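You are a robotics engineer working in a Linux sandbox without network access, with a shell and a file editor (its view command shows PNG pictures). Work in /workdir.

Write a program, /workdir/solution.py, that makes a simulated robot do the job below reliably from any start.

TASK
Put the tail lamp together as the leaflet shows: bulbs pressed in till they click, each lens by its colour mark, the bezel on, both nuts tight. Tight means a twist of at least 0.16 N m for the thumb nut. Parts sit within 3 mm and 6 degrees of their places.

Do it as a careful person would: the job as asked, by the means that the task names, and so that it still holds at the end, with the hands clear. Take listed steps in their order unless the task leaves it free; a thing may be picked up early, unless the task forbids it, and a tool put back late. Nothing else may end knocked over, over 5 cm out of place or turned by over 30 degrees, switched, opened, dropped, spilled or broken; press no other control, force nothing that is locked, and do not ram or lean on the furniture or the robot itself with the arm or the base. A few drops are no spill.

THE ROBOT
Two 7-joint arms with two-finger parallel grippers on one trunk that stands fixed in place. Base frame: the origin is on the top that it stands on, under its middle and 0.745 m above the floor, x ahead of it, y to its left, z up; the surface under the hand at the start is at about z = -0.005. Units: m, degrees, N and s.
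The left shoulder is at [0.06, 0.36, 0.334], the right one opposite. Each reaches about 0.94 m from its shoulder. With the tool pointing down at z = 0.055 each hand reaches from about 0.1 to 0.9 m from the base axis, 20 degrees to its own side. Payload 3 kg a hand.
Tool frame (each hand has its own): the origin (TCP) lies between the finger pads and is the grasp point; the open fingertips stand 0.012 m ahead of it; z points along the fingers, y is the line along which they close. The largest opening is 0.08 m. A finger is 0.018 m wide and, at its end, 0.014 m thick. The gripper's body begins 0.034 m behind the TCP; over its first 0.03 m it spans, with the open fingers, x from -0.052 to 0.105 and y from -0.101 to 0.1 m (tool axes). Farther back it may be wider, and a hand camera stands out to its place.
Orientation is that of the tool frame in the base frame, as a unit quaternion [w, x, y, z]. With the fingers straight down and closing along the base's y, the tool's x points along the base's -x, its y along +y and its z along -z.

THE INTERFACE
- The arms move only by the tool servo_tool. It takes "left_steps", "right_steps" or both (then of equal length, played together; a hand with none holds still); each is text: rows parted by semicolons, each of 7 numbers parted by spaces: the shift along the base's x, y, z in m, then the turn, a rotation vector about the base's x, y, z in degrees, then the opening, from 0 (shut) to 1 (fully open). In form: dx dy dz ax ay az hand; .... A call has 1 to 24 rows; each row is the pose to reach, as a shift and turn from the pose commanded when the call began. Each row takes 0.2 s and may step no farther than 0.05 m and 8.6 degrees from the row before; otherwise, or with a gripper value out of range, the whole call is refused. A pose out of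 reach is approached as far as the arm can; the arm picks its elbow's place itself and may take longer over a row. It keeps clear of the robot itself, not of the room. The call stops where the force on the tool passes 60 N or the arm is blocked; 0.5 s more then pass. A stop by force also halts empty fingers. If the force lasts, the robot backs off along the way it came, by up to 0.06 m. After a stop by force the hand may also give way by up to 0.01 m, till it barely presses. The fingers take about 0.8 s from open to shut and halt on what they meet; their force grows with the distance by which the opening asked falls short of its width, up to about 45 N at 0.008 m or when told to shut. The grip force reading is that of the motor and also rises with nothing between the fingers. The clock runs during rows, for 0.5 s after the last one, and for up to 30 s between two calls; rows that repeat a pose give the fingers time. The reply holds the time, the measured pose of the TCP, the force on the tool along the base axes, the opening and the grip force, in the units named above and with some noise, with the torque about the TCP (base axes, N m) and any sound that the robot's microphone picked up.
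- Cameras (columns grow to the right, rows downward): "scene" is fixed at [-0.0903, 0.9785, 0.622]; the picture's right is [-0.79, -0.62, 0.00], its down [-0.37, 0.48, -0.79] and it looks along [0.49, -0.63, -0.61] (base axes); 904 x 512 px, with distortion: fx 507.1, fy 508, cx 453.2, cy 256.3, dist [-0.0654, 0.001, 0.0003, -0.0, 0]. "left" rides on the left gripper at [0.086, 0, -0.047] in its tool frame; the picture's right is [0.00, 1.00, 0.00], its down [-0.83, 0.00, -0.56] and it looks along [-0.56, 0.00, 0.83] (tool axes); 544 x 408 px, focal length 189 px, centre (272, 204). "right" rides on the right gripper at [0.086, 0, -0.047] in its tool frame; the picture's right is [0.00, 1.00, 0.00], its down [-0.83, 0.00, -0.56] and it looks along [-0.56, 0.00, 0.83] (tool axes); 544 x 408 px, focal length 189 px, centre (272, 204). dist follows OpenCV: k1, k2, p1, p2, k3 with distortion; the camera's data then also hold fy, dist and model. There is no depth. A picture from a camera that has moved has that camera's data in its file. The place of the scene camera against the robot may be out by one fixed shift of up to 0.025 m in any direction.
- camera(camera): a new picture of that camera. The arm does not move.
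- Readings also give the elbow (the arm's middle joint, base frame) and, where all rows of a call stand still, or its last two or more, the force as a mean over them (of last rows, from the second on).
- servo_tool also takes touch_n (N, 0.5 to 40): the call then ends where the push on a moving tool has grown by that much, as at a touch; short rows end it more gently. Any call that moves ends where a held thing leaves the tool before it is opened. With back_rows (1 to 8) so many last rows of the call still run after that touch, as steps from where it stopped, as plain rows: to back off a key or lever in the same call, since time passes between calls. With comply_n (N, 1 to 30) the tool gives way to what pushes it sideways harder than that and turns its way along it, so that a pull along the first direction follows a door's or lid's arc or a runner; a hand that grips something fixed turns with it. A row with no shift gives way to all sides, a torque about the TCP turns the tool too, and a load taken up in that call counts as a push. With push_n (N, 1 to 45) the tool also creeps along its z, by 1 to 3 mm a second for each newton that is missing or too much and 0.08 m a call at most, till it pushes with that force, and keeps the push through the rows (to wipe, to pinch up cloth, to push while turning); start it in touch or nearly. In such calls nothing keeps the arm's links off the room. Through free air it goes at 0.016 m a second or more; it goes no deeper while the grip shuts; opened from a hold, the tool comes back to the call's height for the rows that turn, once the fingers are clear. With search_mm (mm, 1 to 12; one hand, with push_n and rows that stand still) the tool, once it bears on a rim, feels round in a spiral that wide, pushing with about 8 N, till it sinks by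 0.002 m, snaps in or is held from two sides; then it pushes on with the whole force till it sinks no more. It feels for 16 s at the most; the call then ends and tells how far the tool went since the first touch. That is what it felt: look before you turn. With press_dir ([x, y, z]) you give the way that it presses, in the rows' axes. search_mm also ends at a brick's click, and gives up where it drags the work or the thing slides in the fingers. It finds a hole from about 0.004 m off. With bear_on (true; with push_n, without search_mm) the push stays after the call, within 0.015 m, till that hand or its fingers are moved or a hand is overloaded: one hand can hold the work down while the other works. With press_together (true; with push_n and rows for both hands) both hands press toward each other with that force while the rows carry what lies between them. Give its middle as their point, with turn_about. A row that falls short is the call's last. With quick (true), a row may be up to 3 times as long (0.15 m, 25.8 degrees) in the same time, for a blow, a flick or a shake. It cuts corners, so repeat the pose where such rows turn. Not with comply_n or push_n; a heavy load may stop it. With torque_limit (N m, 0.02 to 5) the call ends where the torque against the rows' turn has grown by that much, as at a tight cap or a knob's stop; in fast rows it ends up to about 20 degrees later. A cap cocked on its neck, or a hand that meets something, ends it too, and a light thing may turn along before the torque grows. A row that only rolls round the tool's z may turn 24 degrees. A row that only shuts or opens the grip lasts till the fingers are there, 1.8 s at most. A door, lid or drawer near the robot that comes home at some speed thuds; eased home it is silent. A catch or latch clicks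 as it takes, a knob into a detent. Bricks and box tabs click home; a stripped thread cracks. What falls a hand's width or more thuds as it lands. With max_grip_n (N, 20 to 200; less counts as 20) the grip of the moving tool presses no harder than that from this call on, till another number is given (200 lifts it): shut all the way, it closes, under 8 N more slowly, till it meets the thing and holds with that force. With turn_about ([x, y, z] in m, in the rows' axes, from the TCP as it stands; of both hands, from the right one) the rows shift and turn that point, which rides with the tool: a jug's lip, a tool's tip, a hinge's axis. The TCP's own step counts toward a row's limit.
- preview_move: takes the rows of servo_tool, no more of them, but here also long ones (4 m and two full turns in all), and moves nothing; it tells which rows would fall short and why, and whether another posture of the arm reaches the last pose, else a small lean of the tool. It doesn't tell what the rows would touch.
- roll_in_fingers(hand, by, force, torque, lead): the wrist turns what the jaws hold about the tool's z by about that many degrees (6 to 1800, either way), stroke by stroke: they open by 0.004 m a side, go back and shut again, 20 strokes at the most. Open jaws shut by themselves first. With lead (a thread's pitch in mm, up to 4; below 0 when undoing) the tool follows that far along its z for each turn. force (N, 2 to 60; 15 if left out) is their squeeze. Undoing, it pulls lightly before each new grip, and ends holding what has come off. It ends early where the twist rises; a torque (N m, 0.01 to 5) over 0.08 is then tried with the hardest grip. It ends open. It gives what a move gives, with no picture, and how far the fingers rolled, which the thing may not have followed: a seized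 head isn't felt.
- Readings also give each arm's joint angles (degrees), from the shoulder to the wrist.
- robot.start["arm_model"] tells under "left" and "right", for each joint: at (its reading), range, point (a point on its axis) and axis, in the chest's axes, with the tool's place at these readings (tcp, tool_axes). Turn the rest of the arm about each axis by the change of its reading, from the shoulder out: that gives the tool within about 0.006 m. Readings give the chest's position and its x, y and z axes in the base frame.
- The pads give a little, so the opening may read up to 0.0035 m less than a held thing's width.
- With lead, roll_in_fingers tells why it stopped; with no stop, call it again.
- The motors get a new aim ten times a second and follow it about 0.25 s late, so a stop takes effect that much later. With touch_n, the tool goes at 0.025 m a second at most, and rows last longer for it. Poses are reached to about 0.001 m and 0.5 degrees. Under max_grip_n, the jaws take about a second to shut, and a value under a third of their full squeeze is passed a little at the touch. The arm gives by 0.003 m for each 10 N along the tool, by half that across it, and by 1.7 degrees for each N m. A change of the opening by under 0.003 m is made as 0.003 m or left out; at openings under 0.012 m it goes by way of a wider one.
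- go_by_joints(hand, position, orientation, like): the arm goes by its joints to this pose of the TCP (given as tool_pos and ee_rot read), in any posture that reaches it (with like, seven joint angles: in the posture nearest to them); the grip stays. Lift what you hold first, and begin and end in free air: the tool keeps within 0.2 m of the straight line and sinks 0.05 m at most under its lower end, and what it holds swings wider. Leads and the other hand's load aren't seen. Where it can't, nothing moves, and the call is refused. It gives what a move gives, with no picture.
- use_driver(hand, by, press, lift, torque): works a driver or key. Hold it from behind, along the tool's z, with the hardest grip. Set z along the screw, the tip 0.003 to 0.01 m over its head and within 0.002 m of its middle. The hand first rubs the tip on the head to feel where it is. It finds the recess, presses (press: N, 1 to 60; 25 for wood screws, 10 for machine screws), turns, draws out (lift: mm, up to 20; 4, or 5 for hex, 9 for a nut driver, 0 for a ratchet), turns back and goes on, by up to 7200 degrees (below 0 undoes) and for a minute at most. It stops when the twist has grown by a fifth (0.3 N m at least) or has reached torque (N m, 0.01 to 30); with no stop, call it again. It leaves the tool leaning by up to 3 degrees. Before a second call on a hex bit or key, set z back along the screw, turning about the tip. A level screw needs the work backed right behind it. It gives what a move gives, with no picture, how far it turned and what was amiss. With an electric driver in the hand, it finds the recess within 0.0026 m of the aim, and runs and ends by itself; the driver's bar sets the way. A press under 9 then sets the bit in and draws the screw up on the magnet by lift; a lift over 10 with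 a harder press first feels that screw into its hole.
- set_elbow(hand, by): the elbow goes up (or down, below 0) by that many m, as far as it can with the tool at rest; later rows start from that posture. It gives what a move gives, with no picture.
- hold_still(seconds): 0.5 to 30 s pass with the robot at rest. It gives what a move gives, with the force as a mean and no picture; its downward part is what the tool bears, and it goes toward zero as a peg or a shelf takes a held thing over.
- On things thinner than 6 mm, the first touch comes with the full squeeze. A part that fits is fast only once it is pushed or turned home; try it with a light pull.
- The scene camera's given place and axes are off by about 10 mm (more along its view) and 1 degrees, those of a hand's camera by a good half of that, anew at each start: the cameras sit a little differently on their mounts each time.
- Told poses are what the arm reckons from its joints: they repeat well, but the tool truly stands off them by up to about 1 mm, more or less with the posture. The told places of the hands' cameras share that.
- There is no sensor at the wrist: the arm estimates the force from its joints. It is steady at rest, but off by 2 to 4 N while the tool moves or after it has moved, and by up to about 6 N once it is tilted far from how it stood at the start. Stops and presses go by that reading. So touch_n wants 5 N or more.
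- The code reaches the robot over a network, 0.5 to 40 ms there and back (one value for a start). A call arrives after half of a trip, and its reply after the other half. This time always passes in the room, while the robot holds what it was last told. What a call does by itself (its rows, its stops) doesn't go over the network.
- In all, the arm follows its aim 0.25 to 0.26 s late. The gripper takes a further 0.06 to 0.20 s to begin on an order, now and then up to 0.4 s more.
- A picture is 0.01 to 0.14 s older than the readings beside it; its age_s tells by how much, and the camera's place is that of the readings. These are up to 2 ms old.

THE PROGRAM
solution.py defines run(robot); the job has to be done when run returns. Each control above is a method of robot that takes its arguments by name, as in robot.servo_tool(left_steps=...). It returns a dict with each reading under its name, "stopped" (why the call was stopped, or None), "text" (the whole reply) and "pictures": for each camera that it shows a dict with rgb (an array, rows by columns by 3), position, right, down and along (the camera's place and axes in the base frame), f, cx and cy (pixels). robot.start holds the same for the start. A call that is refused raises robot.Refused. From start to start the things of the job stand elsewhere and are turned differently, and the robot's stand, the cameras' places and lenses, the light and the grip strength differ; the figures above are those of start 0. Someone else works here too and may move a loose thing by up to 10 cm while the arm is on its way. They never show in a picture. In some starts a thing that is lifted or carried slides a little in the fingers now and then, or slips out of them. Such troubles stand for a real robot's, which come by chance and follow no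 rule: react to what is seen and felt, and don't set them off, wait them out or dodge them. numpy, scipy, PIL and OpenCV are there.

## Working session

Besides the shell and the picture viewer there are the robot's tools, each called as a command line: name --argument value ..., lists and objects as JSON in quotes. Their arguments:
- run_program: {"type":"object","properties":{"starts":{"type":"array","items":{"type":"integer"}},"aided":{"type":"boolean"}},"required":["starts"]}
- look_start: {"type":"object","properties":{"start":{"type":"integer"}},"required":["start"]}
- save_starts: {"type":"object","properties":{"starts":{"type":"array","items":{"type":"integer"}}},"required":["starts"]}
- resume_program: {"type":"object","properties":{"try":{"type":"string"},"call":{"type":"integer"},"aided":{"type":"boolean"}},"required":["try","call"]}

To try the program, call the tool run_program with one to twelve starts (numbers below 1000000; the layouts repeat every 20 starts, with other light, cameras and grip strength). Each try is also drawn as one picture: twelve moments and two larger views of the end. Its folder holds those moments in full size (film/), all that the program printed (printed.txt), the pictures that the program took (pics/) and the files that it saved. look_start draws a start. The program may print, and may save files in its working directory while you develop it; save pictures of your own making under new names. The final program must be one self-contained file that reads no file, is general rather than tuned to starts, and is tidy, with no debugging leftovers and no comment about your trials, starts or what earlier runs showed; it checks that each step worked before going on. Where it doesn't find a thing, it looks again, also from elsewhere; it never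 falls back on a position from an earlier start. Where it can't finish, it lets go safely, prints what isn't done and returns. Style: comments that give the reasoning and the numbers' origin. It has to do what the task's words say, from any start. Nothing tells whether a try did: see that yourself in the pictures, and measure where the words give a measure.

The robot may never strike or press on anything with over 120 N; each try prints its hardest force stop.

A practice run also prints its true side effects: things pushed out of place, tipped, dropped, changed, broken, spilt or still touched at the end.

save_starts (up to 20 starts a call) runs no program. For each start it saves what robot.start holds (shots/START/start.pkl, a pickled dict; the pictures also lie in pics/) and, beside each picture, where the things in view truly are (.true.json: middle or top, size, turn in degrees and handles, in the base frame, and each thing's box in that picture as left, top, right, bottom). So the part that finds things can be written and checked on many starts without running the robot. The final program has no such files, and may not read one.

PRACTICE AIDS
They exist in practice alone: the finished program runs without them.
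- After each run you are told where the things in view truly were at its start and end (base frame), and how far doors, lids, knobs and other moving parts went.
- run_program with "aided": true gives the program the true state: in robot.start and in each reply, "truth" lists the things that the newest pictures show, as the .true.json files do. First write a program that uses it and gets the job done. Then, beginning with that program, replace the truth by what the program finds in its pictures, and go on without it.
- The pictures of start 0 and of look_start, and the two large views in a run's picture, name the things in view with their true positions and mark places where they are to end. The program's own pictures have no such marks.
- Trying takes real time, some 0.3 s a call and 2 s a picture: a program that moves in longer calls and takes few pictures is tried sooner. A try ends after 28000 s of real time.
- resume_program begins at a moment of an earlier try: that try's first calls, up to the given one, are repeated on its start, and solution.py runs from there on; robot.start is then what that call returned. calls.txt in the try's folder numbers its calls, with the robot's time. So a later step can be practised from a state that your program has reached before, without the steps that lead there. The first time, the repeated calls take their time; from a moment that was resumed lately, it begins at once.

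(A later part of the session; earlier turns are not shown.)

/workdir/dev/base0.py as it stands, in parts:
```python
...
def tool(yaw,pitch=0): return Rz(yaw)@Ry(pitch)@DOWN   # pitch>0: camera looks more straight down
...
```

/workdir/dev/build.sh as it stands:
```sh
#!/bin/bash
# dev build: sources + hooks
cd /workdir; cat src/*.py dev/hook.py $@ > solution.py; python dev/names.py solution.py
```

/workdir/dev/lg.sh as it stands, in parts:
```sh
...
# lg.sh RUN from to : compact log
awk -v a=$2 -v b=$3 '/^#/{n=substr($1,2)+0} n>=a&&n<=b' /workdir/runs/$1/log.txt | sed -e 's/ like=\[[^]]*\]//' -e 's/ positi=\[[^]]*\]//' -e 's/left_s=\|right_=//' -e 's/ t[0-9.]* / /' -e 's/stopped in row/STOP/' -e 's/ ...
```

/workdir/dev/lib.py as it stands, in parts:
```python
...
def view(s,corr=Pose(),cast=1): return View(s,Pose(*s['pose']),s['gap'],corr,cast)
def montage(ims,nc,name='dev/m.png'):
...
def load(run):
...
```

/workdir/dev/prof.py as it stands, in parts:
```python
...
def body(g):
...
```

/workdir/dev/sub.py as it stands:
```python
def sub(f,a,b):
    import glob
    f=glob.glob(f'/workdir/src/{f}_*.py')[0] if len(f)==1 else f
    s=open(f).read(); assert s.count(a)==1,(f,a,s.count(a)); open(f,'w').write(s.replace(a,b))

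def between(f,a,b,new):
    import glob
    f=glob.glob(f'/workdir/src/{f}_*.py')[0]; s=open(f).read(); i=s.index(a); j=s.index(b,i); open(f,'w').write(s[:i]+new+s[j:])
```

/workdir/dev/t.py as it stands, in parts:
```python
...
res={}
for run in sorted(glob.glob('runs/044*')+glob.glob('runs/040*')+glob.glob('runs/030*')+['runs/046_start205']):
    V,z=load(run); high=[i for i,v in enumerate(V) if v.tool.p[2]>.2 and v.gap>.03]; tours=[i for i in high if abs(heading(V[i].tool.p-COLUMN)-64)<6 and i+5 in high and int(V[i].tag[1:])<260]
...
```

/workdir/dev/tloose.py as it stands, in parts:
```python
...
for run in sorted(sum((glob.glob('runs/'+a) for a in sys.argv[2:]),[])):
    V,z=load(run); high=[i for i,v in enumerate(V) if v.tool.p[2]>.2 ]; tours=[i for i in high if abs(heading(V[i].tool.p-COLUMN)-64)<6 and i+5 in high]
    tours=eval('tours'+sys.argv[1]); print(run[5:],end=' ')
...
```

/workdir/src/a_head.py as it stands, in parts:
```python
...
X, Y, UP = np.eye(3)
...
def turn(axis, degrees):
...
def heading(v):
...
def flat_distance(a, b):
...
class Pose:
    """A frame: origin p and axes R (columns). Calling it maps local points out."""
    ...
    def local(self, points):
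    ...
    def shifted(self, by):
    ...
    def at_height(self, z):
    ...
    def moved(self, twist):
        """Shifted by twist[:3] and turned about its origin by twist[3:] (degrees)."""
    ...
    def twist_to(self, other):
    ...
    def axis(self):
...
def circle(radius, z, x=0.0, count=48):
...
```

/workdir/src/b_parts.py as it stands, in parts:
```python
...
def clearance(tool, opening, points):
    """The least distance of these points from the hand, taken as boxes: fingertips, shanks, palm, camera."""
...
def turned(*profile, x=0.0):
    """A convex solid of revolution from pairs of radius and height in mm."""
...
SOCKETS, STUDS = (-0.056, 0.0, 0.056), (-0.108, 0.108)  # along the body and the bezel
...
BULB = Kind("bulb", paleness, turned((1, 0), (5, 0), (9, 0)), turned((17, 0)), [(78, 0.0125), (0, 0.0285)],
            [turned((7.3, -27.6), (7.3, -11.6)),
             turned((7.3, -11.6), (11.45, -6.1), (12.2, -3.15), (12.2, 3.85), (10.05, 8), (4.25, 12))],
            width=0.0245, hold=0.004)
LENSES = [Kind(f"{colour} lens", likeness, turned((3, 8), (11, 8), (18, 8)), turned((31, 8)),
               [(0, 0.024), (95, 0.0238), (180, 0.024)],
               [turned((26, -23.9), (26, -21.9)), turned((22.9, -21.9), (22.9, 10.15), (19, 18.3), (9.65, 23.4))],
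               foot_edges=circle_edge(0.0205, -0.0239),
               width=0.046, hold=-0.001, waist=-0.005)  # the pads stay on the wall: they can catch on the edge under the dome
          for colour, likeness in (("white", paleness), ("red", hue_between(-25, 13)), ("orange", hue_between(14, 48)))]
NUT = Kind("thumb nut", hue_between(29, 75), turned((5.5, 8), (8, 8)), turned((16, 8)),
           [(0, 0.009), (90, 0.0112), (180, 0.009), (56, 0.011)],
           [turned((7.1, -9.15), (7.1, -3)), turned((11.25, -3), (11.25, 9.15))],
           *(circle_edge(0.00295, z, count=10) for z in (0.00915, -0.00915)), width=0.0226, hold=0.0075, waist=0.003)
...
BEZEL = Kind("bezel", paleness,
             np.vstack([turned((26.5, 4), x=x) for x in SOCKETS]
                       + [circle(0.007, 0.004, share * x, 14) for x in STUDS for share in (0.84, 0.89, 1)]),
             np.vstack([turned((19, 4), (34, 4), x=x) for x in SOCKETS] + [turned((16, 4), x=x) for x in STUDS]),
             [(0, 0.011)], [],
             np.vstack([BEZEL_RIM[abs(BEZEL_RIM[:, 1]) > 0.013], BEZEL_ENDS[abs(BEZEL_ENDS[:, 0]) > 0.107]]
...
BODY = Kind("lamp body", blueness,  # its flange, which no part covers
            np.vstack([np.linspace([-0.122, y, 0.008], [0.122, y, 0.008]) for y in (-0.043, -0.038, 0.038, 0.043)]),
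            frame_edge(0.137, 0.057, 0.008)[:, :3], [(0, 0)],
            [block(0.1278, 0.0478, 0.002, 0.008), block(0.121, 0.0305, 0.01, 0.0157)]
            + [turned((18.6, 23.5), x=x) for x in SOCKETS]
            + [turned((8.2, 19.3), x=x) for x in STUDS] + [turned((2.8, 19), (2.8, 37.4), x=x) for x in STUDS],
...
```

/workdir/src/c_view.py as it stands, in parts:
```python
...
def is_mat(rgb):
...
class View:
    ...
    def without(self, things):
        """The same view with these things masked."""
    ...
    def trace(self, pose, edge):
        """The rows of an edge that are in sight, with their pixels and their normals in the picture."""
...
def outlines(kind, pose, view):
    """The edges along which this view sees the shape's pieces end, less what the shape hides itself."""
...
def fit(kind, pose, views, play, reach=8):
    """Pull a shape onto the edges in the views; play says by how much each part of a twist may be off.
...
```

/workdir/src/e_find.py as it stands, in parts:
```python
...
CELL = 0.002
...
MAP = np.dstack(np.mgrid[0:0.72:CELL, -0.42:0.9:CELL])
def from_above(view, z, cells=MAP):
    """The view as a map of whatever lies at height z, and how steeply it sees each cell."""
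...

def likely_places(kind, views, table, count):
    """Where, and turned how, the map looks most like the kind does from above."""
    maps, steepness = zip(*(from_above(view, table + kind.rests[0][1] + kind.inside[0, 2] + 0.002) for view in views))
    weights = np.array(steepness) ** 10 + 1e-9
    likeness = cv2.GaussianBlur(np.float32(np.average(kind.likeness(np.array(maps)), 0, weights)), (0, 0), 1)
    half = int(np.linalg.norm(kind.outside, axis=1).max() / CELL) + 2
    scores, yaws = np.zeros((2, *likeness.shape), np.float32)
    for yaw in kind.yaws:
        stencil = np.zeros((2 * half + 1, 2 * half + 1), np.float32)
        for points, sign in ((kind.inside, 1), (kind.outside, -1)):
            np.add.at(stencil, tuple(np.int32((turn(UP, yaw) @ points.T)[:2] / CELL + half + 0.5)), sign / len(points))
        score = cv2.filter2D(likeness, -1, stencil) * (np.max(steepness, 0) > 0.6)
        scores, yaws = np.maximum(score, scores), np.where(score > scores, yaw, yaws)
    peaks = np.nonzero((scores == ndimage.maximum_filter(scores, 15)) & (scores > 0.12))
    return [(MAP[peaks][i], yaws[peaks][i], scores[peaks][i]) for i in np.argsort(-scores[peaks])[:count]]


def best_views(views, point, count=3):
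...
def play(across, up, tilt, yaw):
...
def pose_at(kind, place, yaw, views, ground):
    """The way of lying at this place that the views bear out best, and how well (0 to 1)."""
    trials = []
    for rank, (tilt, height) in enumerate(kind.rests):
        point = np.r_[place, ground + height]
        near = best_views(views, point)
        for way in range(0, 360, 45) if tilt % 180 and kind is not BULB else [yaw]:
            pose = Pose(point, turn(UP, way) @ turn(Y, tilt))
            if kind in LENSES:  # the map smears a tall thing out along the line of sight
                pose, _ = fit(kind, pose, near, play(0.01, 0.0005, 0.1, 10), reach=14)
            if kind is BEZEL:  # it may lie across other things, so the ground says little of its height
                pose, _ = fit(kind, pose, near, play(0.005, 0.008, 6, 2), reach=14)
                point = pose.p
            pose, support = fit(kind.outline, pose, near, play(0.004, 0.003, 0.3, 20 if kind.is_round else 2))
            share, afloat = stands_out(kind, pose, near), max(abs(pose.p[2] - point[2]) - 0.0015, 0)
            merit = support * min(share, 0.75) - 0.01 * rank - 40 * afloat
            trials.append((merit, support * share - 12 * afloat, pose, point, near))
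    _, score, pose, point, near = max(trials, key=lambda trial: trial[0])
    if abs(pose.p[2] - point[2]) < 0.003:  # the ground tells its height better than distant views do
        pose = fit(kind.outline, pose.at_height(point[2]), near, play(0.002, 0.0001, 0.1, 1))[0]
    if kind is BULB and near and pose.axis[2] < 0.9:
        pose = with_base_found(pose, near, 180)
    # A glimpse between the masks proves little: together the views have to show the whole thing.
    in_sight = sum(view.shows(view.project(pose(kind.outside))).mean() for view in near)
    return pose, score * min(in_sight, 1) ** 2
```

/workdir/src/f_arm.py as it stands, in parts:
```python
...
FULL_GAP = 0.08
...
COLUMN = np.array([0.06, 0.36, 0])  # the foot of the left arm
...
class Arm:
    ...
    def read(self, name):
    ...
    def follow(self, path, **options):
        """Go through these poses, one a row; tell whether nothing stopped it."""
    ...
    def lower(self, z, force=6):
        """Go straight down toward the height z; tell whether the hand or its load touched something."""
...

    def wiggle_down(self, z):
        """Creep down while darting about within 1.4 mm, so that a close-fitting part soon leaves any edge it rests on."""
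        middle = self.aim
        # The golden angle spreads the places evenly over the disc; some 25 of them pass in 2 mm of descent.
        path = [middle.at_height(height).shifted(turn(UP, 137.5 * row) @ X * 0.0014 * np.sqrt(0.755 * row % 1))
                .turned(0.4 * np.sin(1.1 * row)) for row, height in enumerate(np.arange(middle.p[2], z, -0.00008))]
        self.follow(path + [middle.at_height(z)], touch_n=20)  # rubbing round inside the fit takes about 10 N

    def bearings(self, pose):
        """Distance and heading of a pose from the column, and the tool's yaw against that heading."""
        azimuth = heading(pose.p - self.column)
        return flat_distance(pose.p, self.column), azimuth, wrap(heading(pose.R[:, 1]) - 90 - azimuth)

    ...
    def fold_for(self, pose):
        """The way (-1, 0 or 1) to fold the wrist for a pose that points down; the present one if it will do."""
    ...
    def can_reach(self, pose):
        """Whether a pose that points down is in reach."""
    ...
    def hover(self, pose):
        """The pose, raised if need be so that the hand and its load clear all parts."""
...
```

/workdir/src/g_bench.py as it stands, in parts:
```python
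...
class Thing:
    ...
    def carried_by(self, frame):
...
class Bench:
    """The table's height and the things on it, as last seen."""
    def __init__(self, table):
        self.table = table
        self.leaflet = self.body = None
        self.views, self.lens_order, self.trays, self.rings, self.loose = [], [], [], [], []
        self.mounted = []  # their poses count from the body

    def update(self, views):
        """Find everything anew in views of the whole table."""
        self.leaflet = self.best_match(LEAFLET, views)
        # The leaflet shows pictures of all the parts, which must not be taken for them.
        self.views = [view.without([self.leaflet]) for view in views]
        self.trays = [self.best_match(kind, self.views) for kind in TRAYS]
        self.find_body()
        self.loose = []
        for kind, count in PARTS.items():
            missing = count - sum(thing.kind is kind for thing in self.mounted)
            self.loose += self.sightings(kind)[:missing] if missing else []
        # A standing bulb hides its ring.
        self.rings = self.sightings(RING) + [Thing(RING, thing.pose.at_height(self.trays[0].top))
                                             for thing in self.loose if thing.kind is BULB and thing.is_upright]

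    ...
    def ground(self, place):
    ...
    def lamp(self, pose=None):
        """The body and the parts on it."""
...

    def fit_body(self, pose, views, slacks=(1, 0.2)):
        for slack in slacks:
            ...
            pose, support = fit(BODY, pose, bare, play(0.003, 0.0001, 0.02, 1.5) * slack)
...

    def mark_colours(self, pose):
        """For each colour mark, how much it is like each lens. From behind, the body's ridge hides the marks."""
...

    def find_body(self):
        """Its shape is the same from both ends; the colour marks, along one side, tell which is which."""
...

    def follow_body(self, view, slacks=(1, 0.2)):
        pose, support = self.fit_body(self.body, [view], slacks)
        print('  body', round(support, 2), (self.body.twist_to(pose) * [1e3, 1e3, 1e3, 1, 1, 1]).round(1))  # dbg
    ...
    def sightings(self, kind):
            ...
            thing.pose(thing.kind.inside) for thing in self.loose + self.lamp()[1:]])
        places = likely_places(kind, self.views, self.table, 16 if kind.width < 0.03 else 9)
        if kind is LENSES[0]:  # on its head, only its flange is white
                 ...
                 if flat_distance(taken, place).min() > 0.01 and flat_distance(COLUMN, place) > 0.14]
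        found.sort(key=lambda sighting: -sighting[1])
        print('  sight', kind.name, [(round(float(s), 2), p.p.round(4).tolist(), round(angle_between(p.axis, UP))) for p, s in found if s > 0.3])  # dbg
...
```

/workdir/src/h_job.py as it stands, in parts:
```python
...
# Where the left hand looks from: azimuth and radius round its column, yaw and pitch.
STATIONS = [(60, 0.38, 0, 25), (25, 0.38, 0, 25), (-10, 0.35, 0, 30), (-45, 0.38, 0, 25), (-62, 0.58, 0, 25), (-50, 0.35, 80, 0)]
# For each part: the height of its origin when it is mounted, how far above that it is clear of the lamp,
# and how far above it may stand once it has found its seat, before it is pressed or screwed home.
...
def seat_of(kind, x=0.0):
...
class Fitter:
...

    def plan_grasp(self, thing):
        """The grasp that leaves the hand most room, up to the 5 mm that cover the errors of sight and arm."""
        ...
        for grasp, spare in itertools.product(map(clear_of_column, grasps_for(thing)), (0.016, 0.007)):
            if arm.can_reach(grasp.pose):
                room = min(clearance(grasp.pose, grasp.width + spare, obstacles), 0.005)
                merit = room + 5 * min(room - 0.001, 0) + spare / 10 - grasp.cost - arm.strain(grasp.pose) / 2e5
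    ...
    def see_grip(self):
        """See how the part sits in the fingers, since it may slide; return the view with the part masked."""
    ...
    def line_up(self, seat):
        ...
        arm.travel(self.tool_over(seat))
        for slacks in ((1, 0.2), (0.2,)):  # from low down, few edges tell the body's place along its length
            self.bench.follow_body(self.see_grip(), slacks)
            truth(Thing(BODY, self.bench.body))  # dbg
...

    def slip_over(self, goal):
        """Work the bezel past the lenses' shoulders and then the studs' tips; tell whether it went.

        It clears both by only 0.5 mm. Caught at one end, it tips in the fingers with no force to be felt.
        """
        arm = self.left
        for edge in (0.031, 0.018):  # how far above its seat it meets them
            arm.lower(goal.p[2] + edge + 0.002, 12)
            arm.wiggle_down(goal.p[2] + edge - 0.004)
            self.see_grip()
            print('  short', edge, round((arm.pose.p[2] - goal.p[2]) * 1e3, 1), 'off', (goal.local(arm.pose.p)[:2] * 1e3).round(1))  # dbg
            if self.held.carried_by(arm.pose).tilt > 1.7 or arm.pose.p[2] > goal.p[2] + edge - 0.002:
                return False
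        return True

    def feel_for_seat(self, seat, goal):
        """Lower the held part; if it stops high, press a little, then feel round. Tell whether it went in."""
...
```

```bash
cd /workdir && n=$(grep -n 'short search' runs/051_start213/log.txt | tail -1 | cut -d: -f1); sed -n "$((n-44)),$((n+8))p" runs/051_start213/log.txt | sed -e 's/ like=\[[^]]*\]//' -e 's/ positi=\[[^]]*\]//' -e 's/left_s=//' -e 's/ t[0-9.]* / /' | cut -c1-190; sed -i 's/-COLUMN)-64)<6/-COLUMN)-62)<8/' dev/tloose.py; python dev/tloose.py '[1:]' '046*'
```

```text
#898 servo l 4x[0 0 0.0772 0 0 0 0.38] -> [0.3648 0.4163 0.1141] F[2.0 -1.4 1.1] Tz-0.1 g0.0307/0.1 q[-66 24 66 144 138 -33 -75]  
#899 servo l 2x[-0.0006 0.0001 -0.0001 -0.2 -0.11 -9.94 0.38] -> [0.3647 0.4165 0.1138] F[1.9 -0.9 3.3] Tz-0.02 g0.0307/0.1 q[-66 24 66 144 138 -33 -85]  
#901 shot 92
  body 0.83 [ 0.2 -0.2 -0.  -0.  -0.  -0.1]
  filled 0.81 1.0 [ 0.5  0.1 -0. ] 0.2
    truth thumb nut [0.365, 0.416, 0.029] err [-0.4  0.6  0.3] tilt 0 0.0 yaw 71.0 -121.1
== thumb nut
#902 servo l 1x[0 0 0 0 0 0 0.48] max_gr=200 -> [0.3648 0.4168 0.1138] F[1.9 -0.8 2.9] Tz0.02 g0.0386/0.0 q[-66 24 66 144 138 -33 -85]  
#903 servo l 2x[-0.0438 -0.0082 0.006 0 0 0 0.48] -> [0.3202 0.4082 0.1195] F[1.8 -1.5 0.9] Tz-0.05 g0.0386/0.0 q[-77 16 77 152 144 -29 -90]  
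#904 go_by l -> [0.2458 0.5485 0.1198] F[0.7 -0.7 -0.3] Tz-0.03 g0.0386/0.1 q[-93 9 52 150 164 -26 -36]  
#905 servo l 3x[-0.0448 -0.0454 -0.0244 -0 0 -0 0.48] -> [0.2009 0.5032 0.0954] F[2.1 0.2 0.9] Tz-0.03 g0.0386/0.0 q[-106 6 67 161 162 -17 -32]  
#907 shot 93
  follow 0.81 [ 0.1  0.3 -0. ]
  grasp -2.7 6.5 False [  0.201  45.42  124.58 ]
#908 servo l 1x[0.0001 0.0003 0.0002 -0 -0 0 0.48] -> [0.201 0.5032 0.0955] F[2.2 0.0 0.9] Tz-0.03 g0.0386/0.1 q[-106 6 67 161 162 -18 -32]  
#909 servo l 1x[0 0 0 0 0 0 0.48] max_gr=200 -> [0.201 0.5032 0.0955] F[2.1 0.1 1.0] Tz-0.03 g0.0386/0.0 q[-106 6 67 161 162 -18 -32]  
#910 servo l 21x[0 0 -0.0602 0 0 0 0.48] touch_=6 -> [0.2014 0.5034 0.0359] F[1.2 -3.5 1.3] Tz-0.1 g0.0386/0.0 q[-40 13 13 164 132 -4 10]  
#912 shot 94
  follow 0.73 [-0.1  0.3 -0. ]
    truth thumb nut [0.202, 0.503, 0.006] err [-0.7  0.8  0.4] tilt 0 0.0 yaw 53.0 0.1
#913 servo l 1x[-0.0001 0.0003 0 0 0 0 0.48] -> [0.2013 0.5034 0.036] F[1.1 -3.3 1.3] Tz-0.09 g0.0386/0.1 q[-40 13 13 164 132 -4 10]  
#914 servo l 6x[0 0 -0.0152 0 0 0 0.48] touch_=6 -> [0.2017 0.5042 0.0203] F[0.3 -1.2 1.6] Tz-0.03 g0.0386/0.0 q[-29 17 1 162 136 0 5]  
#915 servo l 1x[0 0 0 0 0 0 0] max_gr=30 -> [0.2016 0.5042 0.0203] F[0.2 -1.4 1.6] Tz-0.03 g0.0229/25.2 q[-29 17 1 162 136 0 5]  
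#916 servo l 4x[0 0 0.0754 0 0 0 0] -> [0.2012 0.5037 0.096] F[0.7 -1.0 1.2] Tz-0.05 g0.0229/25.7 q[-115 8 79 162 153 -18 -21]  
#917 servo l 3x[0.0445 0.0452 0.0242 -0 0 0 0] -> [0.2452 0.5487 0.1199] F[0.7 -1.5 0.5] Tz0.11 g0.0229/25.9 q[-110 15 73 151 148 -28 -18]  
#918 go_by l -> [0.2805 0.213 0.1203] F[0.6 -1.4 -1.2] Tz-0.01 g0.0229/25.8 q[-17 10 56 150 162 -26 -66]  
#919 servo l 2x[-0.0274 0.0183 -0.0138 -0.02 0.13 0 0] -> [0.2527 0.2315 0.1061] F[1.8 -1.0 0.6] Tz-0.07 g0.0229/25.6 q[-23 8 63 156 161 -22 -63]  
#921 shot 95
  held 0.76 [-0.1 -0.1 14.2] [-0.1  0.1]
    truth thumb nut [0.253, 0.231, 0.092] err [-0.   0.3 -0. ] tilt 0 0.3 yaw -58.0 -110.9
  body 0.73 [-0.2  2.8 -0.   0.  -0.   0.8]
    truth lamp body [0.309, 0.324, 0.012] err [-0.3  2.8  0.3] tilt 0 0.0 yaw -121.0 -120.2
#922 servo l 5x[0.0011 0.0022 -0.0447 0.17 -0.11 0.84 0] -> [0.2541 0.2337 0.0614] F[2.3 -1.3 -0.9] Tz0.19 g0.0226/30.3 q[3 14 42 158 139 -15 -36]  
#924 shot 96
  held 0.79 [-0.   0.2 14.6] [-0.3  0.1]
    truth thumb nut [0.254, 0.234, 0.047] err [-0.2 -0.2 -0.1] tilt 0 0.4 yaw -53.0 -110.1
  body 0.71 [ 0.6  0.5 -0.  -0.   0.  -0.1]
    truth lamp body [0.309, 0.324, 0.012] err [0.3 3.3 0.2] tilt 0 0.0 yaw -121.0 -120.3
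#925 servo l 1x[0.0008 0.0004 0.0004 0.12 -0.09 -0.1 0] -> [0.2552 0.2335 0.0613] F[1.7 -1.2 -1.1] Tz0.2 g0.0226/30.4 q[3 15 42 158 139 -15 -36]  
#926 servo l 8x[0 0 -0.022 0 0 0 0] touch_=6 -> [0.2554 0.2338 0.0542] F[1.8 -1.5 0.1] Tz0.07 g0.0226/30.0 q[9 15 37 158 135 -13 -31] stopped in row 5 (left hand): the force on the tool chan
  short 6 10.4 off [-0.2 -0.4]
#927 servo l 5x[0 0 -0.0144 0 0 0 0] touch_=12 -> [0.2554 0.234 0.0541] F[1.3 -1.2 -0.2] Tz0.08 g0.0226/29.6 q[9 15 37 159 135 -13 -31] stopped in row 2 (left hand): the force on the tool ch
  short 12 10.3 off [-0.4 -0.3]
#928 servo l 8x[0 0 0 0 0 0 0] push_n=10 search=5 -> [0.2608 0.2345 0.0485] F[2.0 2.3 5.7] Tz0.15 g0.0223/28.7 q[11 16 35 158 131 -13 -26]  the left tool went since the first touch: [0.0054,
  short search 4.7 off [-3.5 -4.7]
#929 servo l 7x[-0.0003 -0.0001 0 0 -0 -48 0] torque=0.25 -> [0.2621 0.2321 0.0485] F[5.1 -3.2 9.6] Tz-0.13 g0.0223/28.5 q[1 17 48 163 113 -14 -53]  
  stops . 2112
#930 servo l 1x[0 0 0 0 0 0 0.38] max_gr=200 -> [0.2619 0.2322 0.0485] F[1.0 -1.7 0.3] Tz-0.11 g0.0302/0.1 q[1 17 48 163 113 -14 -54]  
#931 servo l 12x[0.0001 0.0003 -0.0059 -0.46 0.03 95.78 0.38] -> [0.2613 0.2325 0.0413] F[0.1 -1.6 2.7] Tz0.02 g0.0302/0.1 q[23 17 21 156 143 -10 7]  
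#932 servo l 1x[0 0 0 0 0 0 0] max_gr=25 -> [0.2612 0.2324 0.0412] F[0.6 -1.1 2.8] Tz-0.02 g0.0226/23.4 q[23 17 21 156 143 -10 7]  
#933 servo l 13x[0 0 -0.0003 -0 -0 -96 0] torque=0.25 -> [0.2616 0.2322 0.0409] F[2.1 -0.4 0.5] Tz-0.07 g0.0226/22.8 q[6 17 43 164 108 -11 -48]  
  stops . 2016
#934 servo l 1x[0 0 0 0 0 0 0.38] max_gr=200 -> [0.2616 0.2321 0.0409] F[1.5 -0.6 0.2] Tz-0.1 g0.0307/0.1 q[7 17 43 164 108 -12 -48]  
046_start205 #48 9 thu180/180:0.66 | #91 9 thu90/90:0.69 | #132 9 | #173 9 | #214 9 red95/95:0.58 | #254 9 | #294 9 | #336 9 thu180/180:0.69 | #379 9 thu56/53:0.88 | #420 9 | #461 9 | #502 9 whi180/180:0.82 | #520 9 whi180/180:0.82 | #538 9 whi180/180:0.82 | #556 9 whi180/180:0.83 | #574 9 whi180/180:0.83 | #592 9 whi180/180:0.84 | 
046_start207 #48 9 thu180/180:0.61 | #89 9 whi0:0.88 thu0:0.79 thu180:0.6 | #130 9 whi95:0.81 thu0:0.78 thu180:0.61 | #171 9 whi0:0.88 thu0:0.8 thu180:0.59 | #211 9 whi0:0.88 thu0:0.81 thu180:0.6 | #269 9 whi0:0.88 thu180:0.66 thu180:0.61 | #310 9 whi0:0.87 thu180:0.68 thu180:0.6 | #351 9 whi180:0.8 thu180:0.67 thu180:0.61 | #369 9 whi180:0.79 thu180:0.65 thu180:0.6 | #387 9 whi180:0.79 thu180:0.6 thu180:0.57 | #405 9 whi180:0.8 thu180:0.68 thu180:0.62 | #423 9 whi180:0.79 thu180:0.66 thu180:0.62 | #441 9 whi180:0.82 thu180:0.62 thu180:0.6 | 
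```

```bash
cd /workdir && cat > /tmp/a.py <<'EOF'
exec(open('dev/lib.py').read())
V,z=load('runs/051_start213'); ims=[]
b=Bench(z); b.body=Pose([.309,.324,z],turn(UP,-121)); b.mounted=[seat_of(k,x) for k,x in zip(LENSES,SOCKETS)]+[seat_of(BEZEL),seat_of(NUT,-.108)]
for i in (95,96):
    v=V[i].without([Thing(NUT,V[i].tool*Pose([0,0,.0142],turn(Y,180)))])
    for pose in (b.body,b.fit_body(b.body,[v])[0]):
        w=v.without(b.lamp(pose)[1:]); e,uv,n=w.trace(pose,np.vstack([BODY.edges,outlines(BODY,pose,w)]))
        print(i,(b.body.twist_to(pose)*[1e3,1e3,1e3,1,1,1]).round(1),fit(BODY,pose,[w],play(.0005,.0001,.02,.2))[1])
        im=np.uint8(255*(np.clip(w.rgb,0,255)/255)**.7*(.6+.4*w.clear[...,None])); im=cv2.resize(im,None,fx=1.5,fy=1.5)
        for u in uv: cv2.circle(im,np.int32((u+.5)*1.5),1,(255,0,0),-1)
        ims.append(im)
montage(ims,2)
EOF
python /tmp/a.py
```

```text
95 [0. 0. 0. 0. 0. 0.] 0.8321857316666987
95 [ 0.   2.7 -0.   0.  -0.   0.6] 0.7451402897182344
96 [0. 0. 0. 0. 0. 0.] 0.7231306623893862
96 [-0.3  0.1 -0.1  0.  -0.   0.1] 0.7405524235175109
```

View /workdir/dev/m.png

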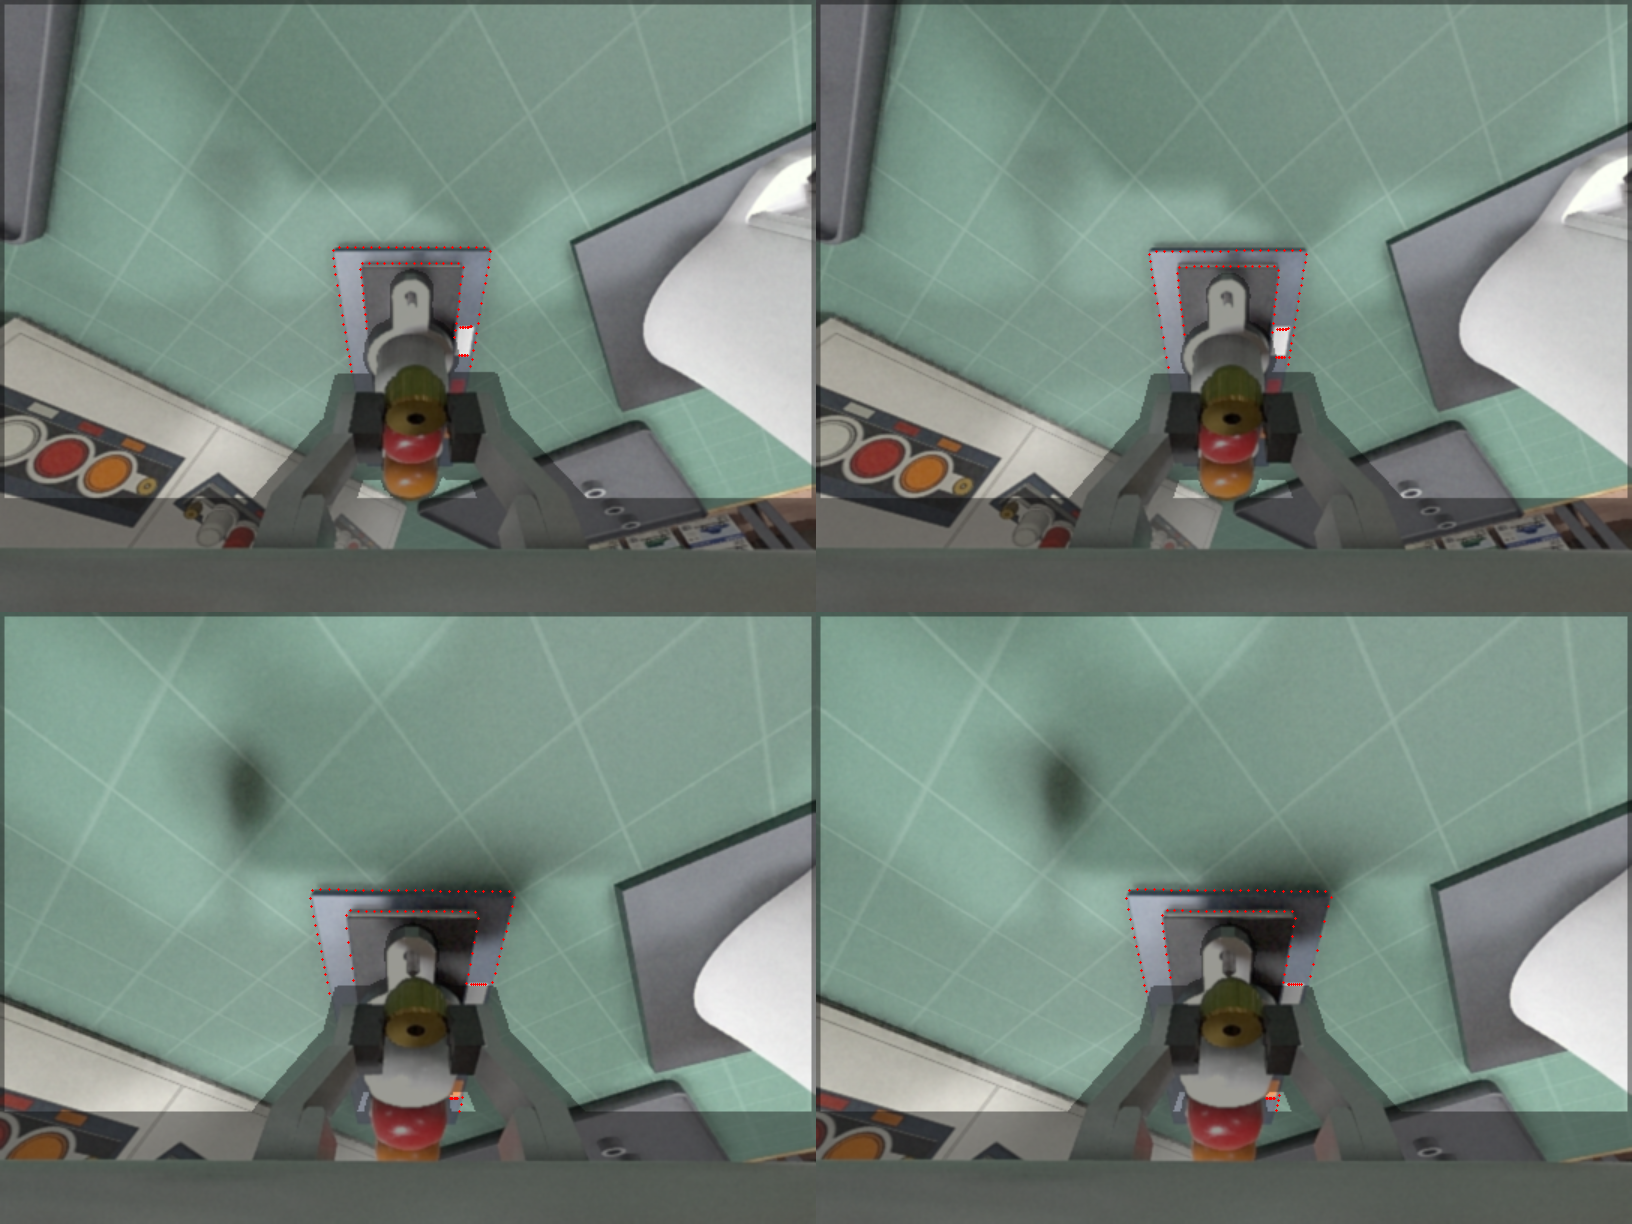

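```bash
cd /workdir && grep -h 'truth lamp body' runs/04[047]*/log.txt runs/051*/log.txt | python -c "
import sys,re,numpy as np
E=np.array([[float(x) for x in re.findall(r'-?\d+\.?\d*',l.split('err')[1])[:2]] for l in sys.stdin]); d=np.hypot(*E.T); print(len(d),np.percentile(d,[50,90,99]),np.sort(d)[-12:])"
cat > /tmp/e.py <<'EOF'
exec(open('dev/sub.py').read())
between('h','    def slip_over','    def feel_for_seat','''    def slip_over(self, goal):
        """Work the bezel past the lenses' shoulders and the studs' tips; tell whether it stayed level.

        It meets them 31 and 18 mm above its seat and clears them by only 0.5 mm. Caught at one
        end, it tips in the fingers with no force to be felt, and would jam if it were pressed on.
        """
        arm = self.left
        arm.wiggle_past(goal.p[2] + 0.031)
        self.see_grip()  # any deeper, the lenses hide it
        print('  short', 0, round((arm.pose.p[2] - goal.p[2]) * 1e3, 1), 'off', (goal.local(arm.pose.p)[:2] * 1e3).round(1))  # dbg
        if self.held.carried_by(arm.pose).tilt > 1.7 or arm.pose.p[2] > goal.p[2] + 0.029:
            return False
        arm.wiggle_past(goal.p[2] + 0.018)
        return True

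''')
between('f','    def wiggle_down','    def bearings','''    def wiggle_past(self, z):
        """Creep down past the height z, darting about within 1.4 mm, so that a close-fitting part finds its way in."""
        self.lower(z + 0.002, 12)
        middle, heights = self.aim, np.arange(z + 0.002, z - 0.004, -0.00009)
        # The golden angle spreads the places evenly over the disc; some 20 of them pass in 2 mm of descent.
        path = [middle.at_height(height).shifted(turn(UP, 137.5 * row) @ X * 0.0014 * np.sqrt(0.755 * row % 1))
                .turned(0.4 * np.sin(1.1 * row)) for row, height in enumerate(heights)]
        self.follow(path + [middle.at_height(heights[-1])], touch_n=20)  # rubbing inside the fit takes about 10 N

''')
between('g','    def fit_body','    def mark_colours','''    def fit_body(self, pose, views, widely=True):
        """Fit it closely both where it is expected and where a wide search leads, which a parallel edge can mislead."""
        views = [view.without(self.lamp(pose)[1:]) for view in best_views(views, pose.p) or views]
        slack = play(0.003, 0.0001, 0.02, 1.5)
        starts = [pose, fit(BODY, pose, views, slack)[0]] if widely else [pose]
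        return max((fit(BODY, start, views, slack / 5) for start in starts), key=lambda found: found[1])

''')
sub('g','''    def follow_body(self, view, slacks=(1, 0.2)):
        pose, support = self.fit_body(self.body, [view], slacks)''','''    def follow_body(self, view, widely=True):
        pose, support = self.fit_body(self.body, [view], widely)''')
sub('h','''        for slacks in ((1, 0.2), (0.2,)):  # from low down, few edges tell the body's place along its length
            self.bench.follow_body(self.see_grip(), slacks)''','''        for widely in (True, False):  # from low down, few edges tell the body's place along its length
            self.bench.follow_body(self.see_grip(), widely)''')
sub('h','''STATIONS = [(60, 0.38, 0, 25), (25, 0.38, 0, 25), (-10, 0.35, 0, 30), (-45, 0.38, 0, 25), (-62, 0.58, 0, 25), (-50, 0.35, 80, 0)]''',
'''STATIONS = [(60, 0.38, 0, 25), (25, 0.38, 0, 25), (-10, 0.35, 0, 30), (-45, 0.38, 0, 25),
            (-58, 0.53, 0, 25), (-66, 0.66, 0, 20), (-50, 0.35, 80, 0)]''')
sub('e','''def likely_places(kind, views, table, count):
    """Where, and turned how, the map looks most like the kind does from above."""''','''def mat_area(views, table):
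    """The map's cells that lie over the cutting mat, less a margin: the table's rim has the nuts' colour."""
    green = sum((2.0 * is_mat(rgb) - 1) * steepness ** 10 for rgb, steepness in (from_above(view, table) for view in views))
    patches, _ = ndimage.label(ndimage.binary_opening(green > 0, iterations=3))
    cells = np.argwhere((patches > 0) & (np.bincount(patches.ravel())[patches] > (0.1 / CELL) ** 2))
    area = cv2.fillConvexPoly(np.zeros(green.shape, np.uint8), cv2.convexHull(np.int32(cells[:, ::-1])), 1)
    return ndimage.binary_erosion(area, iterations=5)


def likely_places(kind, views, table, count, area=True):
    """Where, and turned how, the map looks most like the kind does from above."""''')
sub('e','& (scores > 0.12))','& (scores > 0.12) & area)')
sub('g','''        self.leaflet = self.body = None''','''        self.leaflet = self.body = self.area = None''')
sub('g','''        self.find_body()
        self.loose = []''','''        self.find_body()
        self.area = mat_area(views, self.table) & (flat_distance(abs(MAP), COLUMN) > 0.14)  # the arms are white too
        self.loose = []''')
between('g','        places = likely_places(kind, self.views','        found.sort','''        # On its head, only the flange of the white lens is white.
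        guises = [kind] + [replace(kind, inside=kind.sole * [1, 1, -1])] * (kind is LENSES[0]) if kind.pieces else [kind]
        found = [pose_at(kind, place, yaw, self.views, self.ground(place)) for guise in guises
                 for place, yaw, _ in likely_places(guise, self.views, self.table, 14 if kind.width < 0.03 else 7, self.area)
                 if flat_distance(taken, place).min() > 0.01]
''')
sub('g','''        guises = [kind] + [replace(kind, inside=kind.sole * [1, 1, -1])] * (kind is LENSES[0]) if kind.pieces else [kind]''',
'''        guises = [kind, replace(kind, inside=kind.sole * [1, 1, -1])] if kind is LENSES[0] else [kind]''')
sub('e','''    return pose, score * min(in_sight, 1) ** 2''','''    # Among the many ways that a toppled part can lie, one fits any blob somewhat.
    return pose, score * min(in_sight, 1) ** 2 - 0.08 * (kind is not BULB and pose.axis[2] < 0.9)''')
sub('h','''            if arm.can_reach(grasp.pose):
''','''            if arm.can_reach(grasp.pose) and self.misses_leaflet(grasp.pose):
''')
sub('h','''    def plan_grasp(self, thing):''','''    def misses_leaflet(self, goal):
        """Whether the hand keeps 2 cm from the leaflet on its way out from the gate; all else it passes over."""
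        arm, sheet = self.left, self.bench.leaflet.points
        gate = arm.gate(*arm.bearings(goal)[1:], arm.fold_for(goal))
        way = np.linspace(0, gate.twist_to(arm.hover(goal)), 8)
        return all(clearance(gate.moved(twist), FULL_GAP, sheet) > 0.02 for twist in way)

    def plan_grasp(self, thing):''')
EOF
python /tmp/e.py; dev/build.sh
sed -i 's/S\[:6\]/S[:NV(S)]/g' dev/lib.py dev/mk.py; cat >> dev/lib.py <<'EOF'
def NV(S): return 7 if S[6]['pose'][0][2]>.2 else 6
def tours(V):
    n=7 if V[6].tool.p[2]>.2 else 6; high=[i for i,v in enumerate(V) if v.tool.p[2]>.2]
    return [V[i:i+n] for i in high if abs(heading(V[i].tool.p-COLUMN)-62)<8 and i+n-1 in high]
EOF
cat > /tmp/a.py <<'EOF'
exec(open('dev/lib.py').read())
ims=[]
for run in sorted(glob.glob('runs/051*')+glob.glob('runs/044*')):
    V,z=load(run); views=V[:6]; a=mat_area(views,z); M=[from_above(v,z) for v in views]
    im=np.average([m[0] for m in M],0,np.repeat(np.array([m[1]**20+1e-12 for m in M])[...,None],3,-1))
    im[a^ndimage.binary_erosion(a,iterations=2)]=(255,0,255); ims.append(cv2.resize(im[::-1,::-1],None,fx=.6,fy=.6,interpolation=cv2.INTER_AREA))
montage(ims,4)
EOF
python /tmp/a.py
```

```text
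586 [0.60827625 1.20415946 1.86033737] [1.7        1.74642492 1.74642492 1.74642492 1.78044938 1.82482876
 2.06155281 2.19317122 2.40831892 2.42074369 2.81602557 3.31360831]
```

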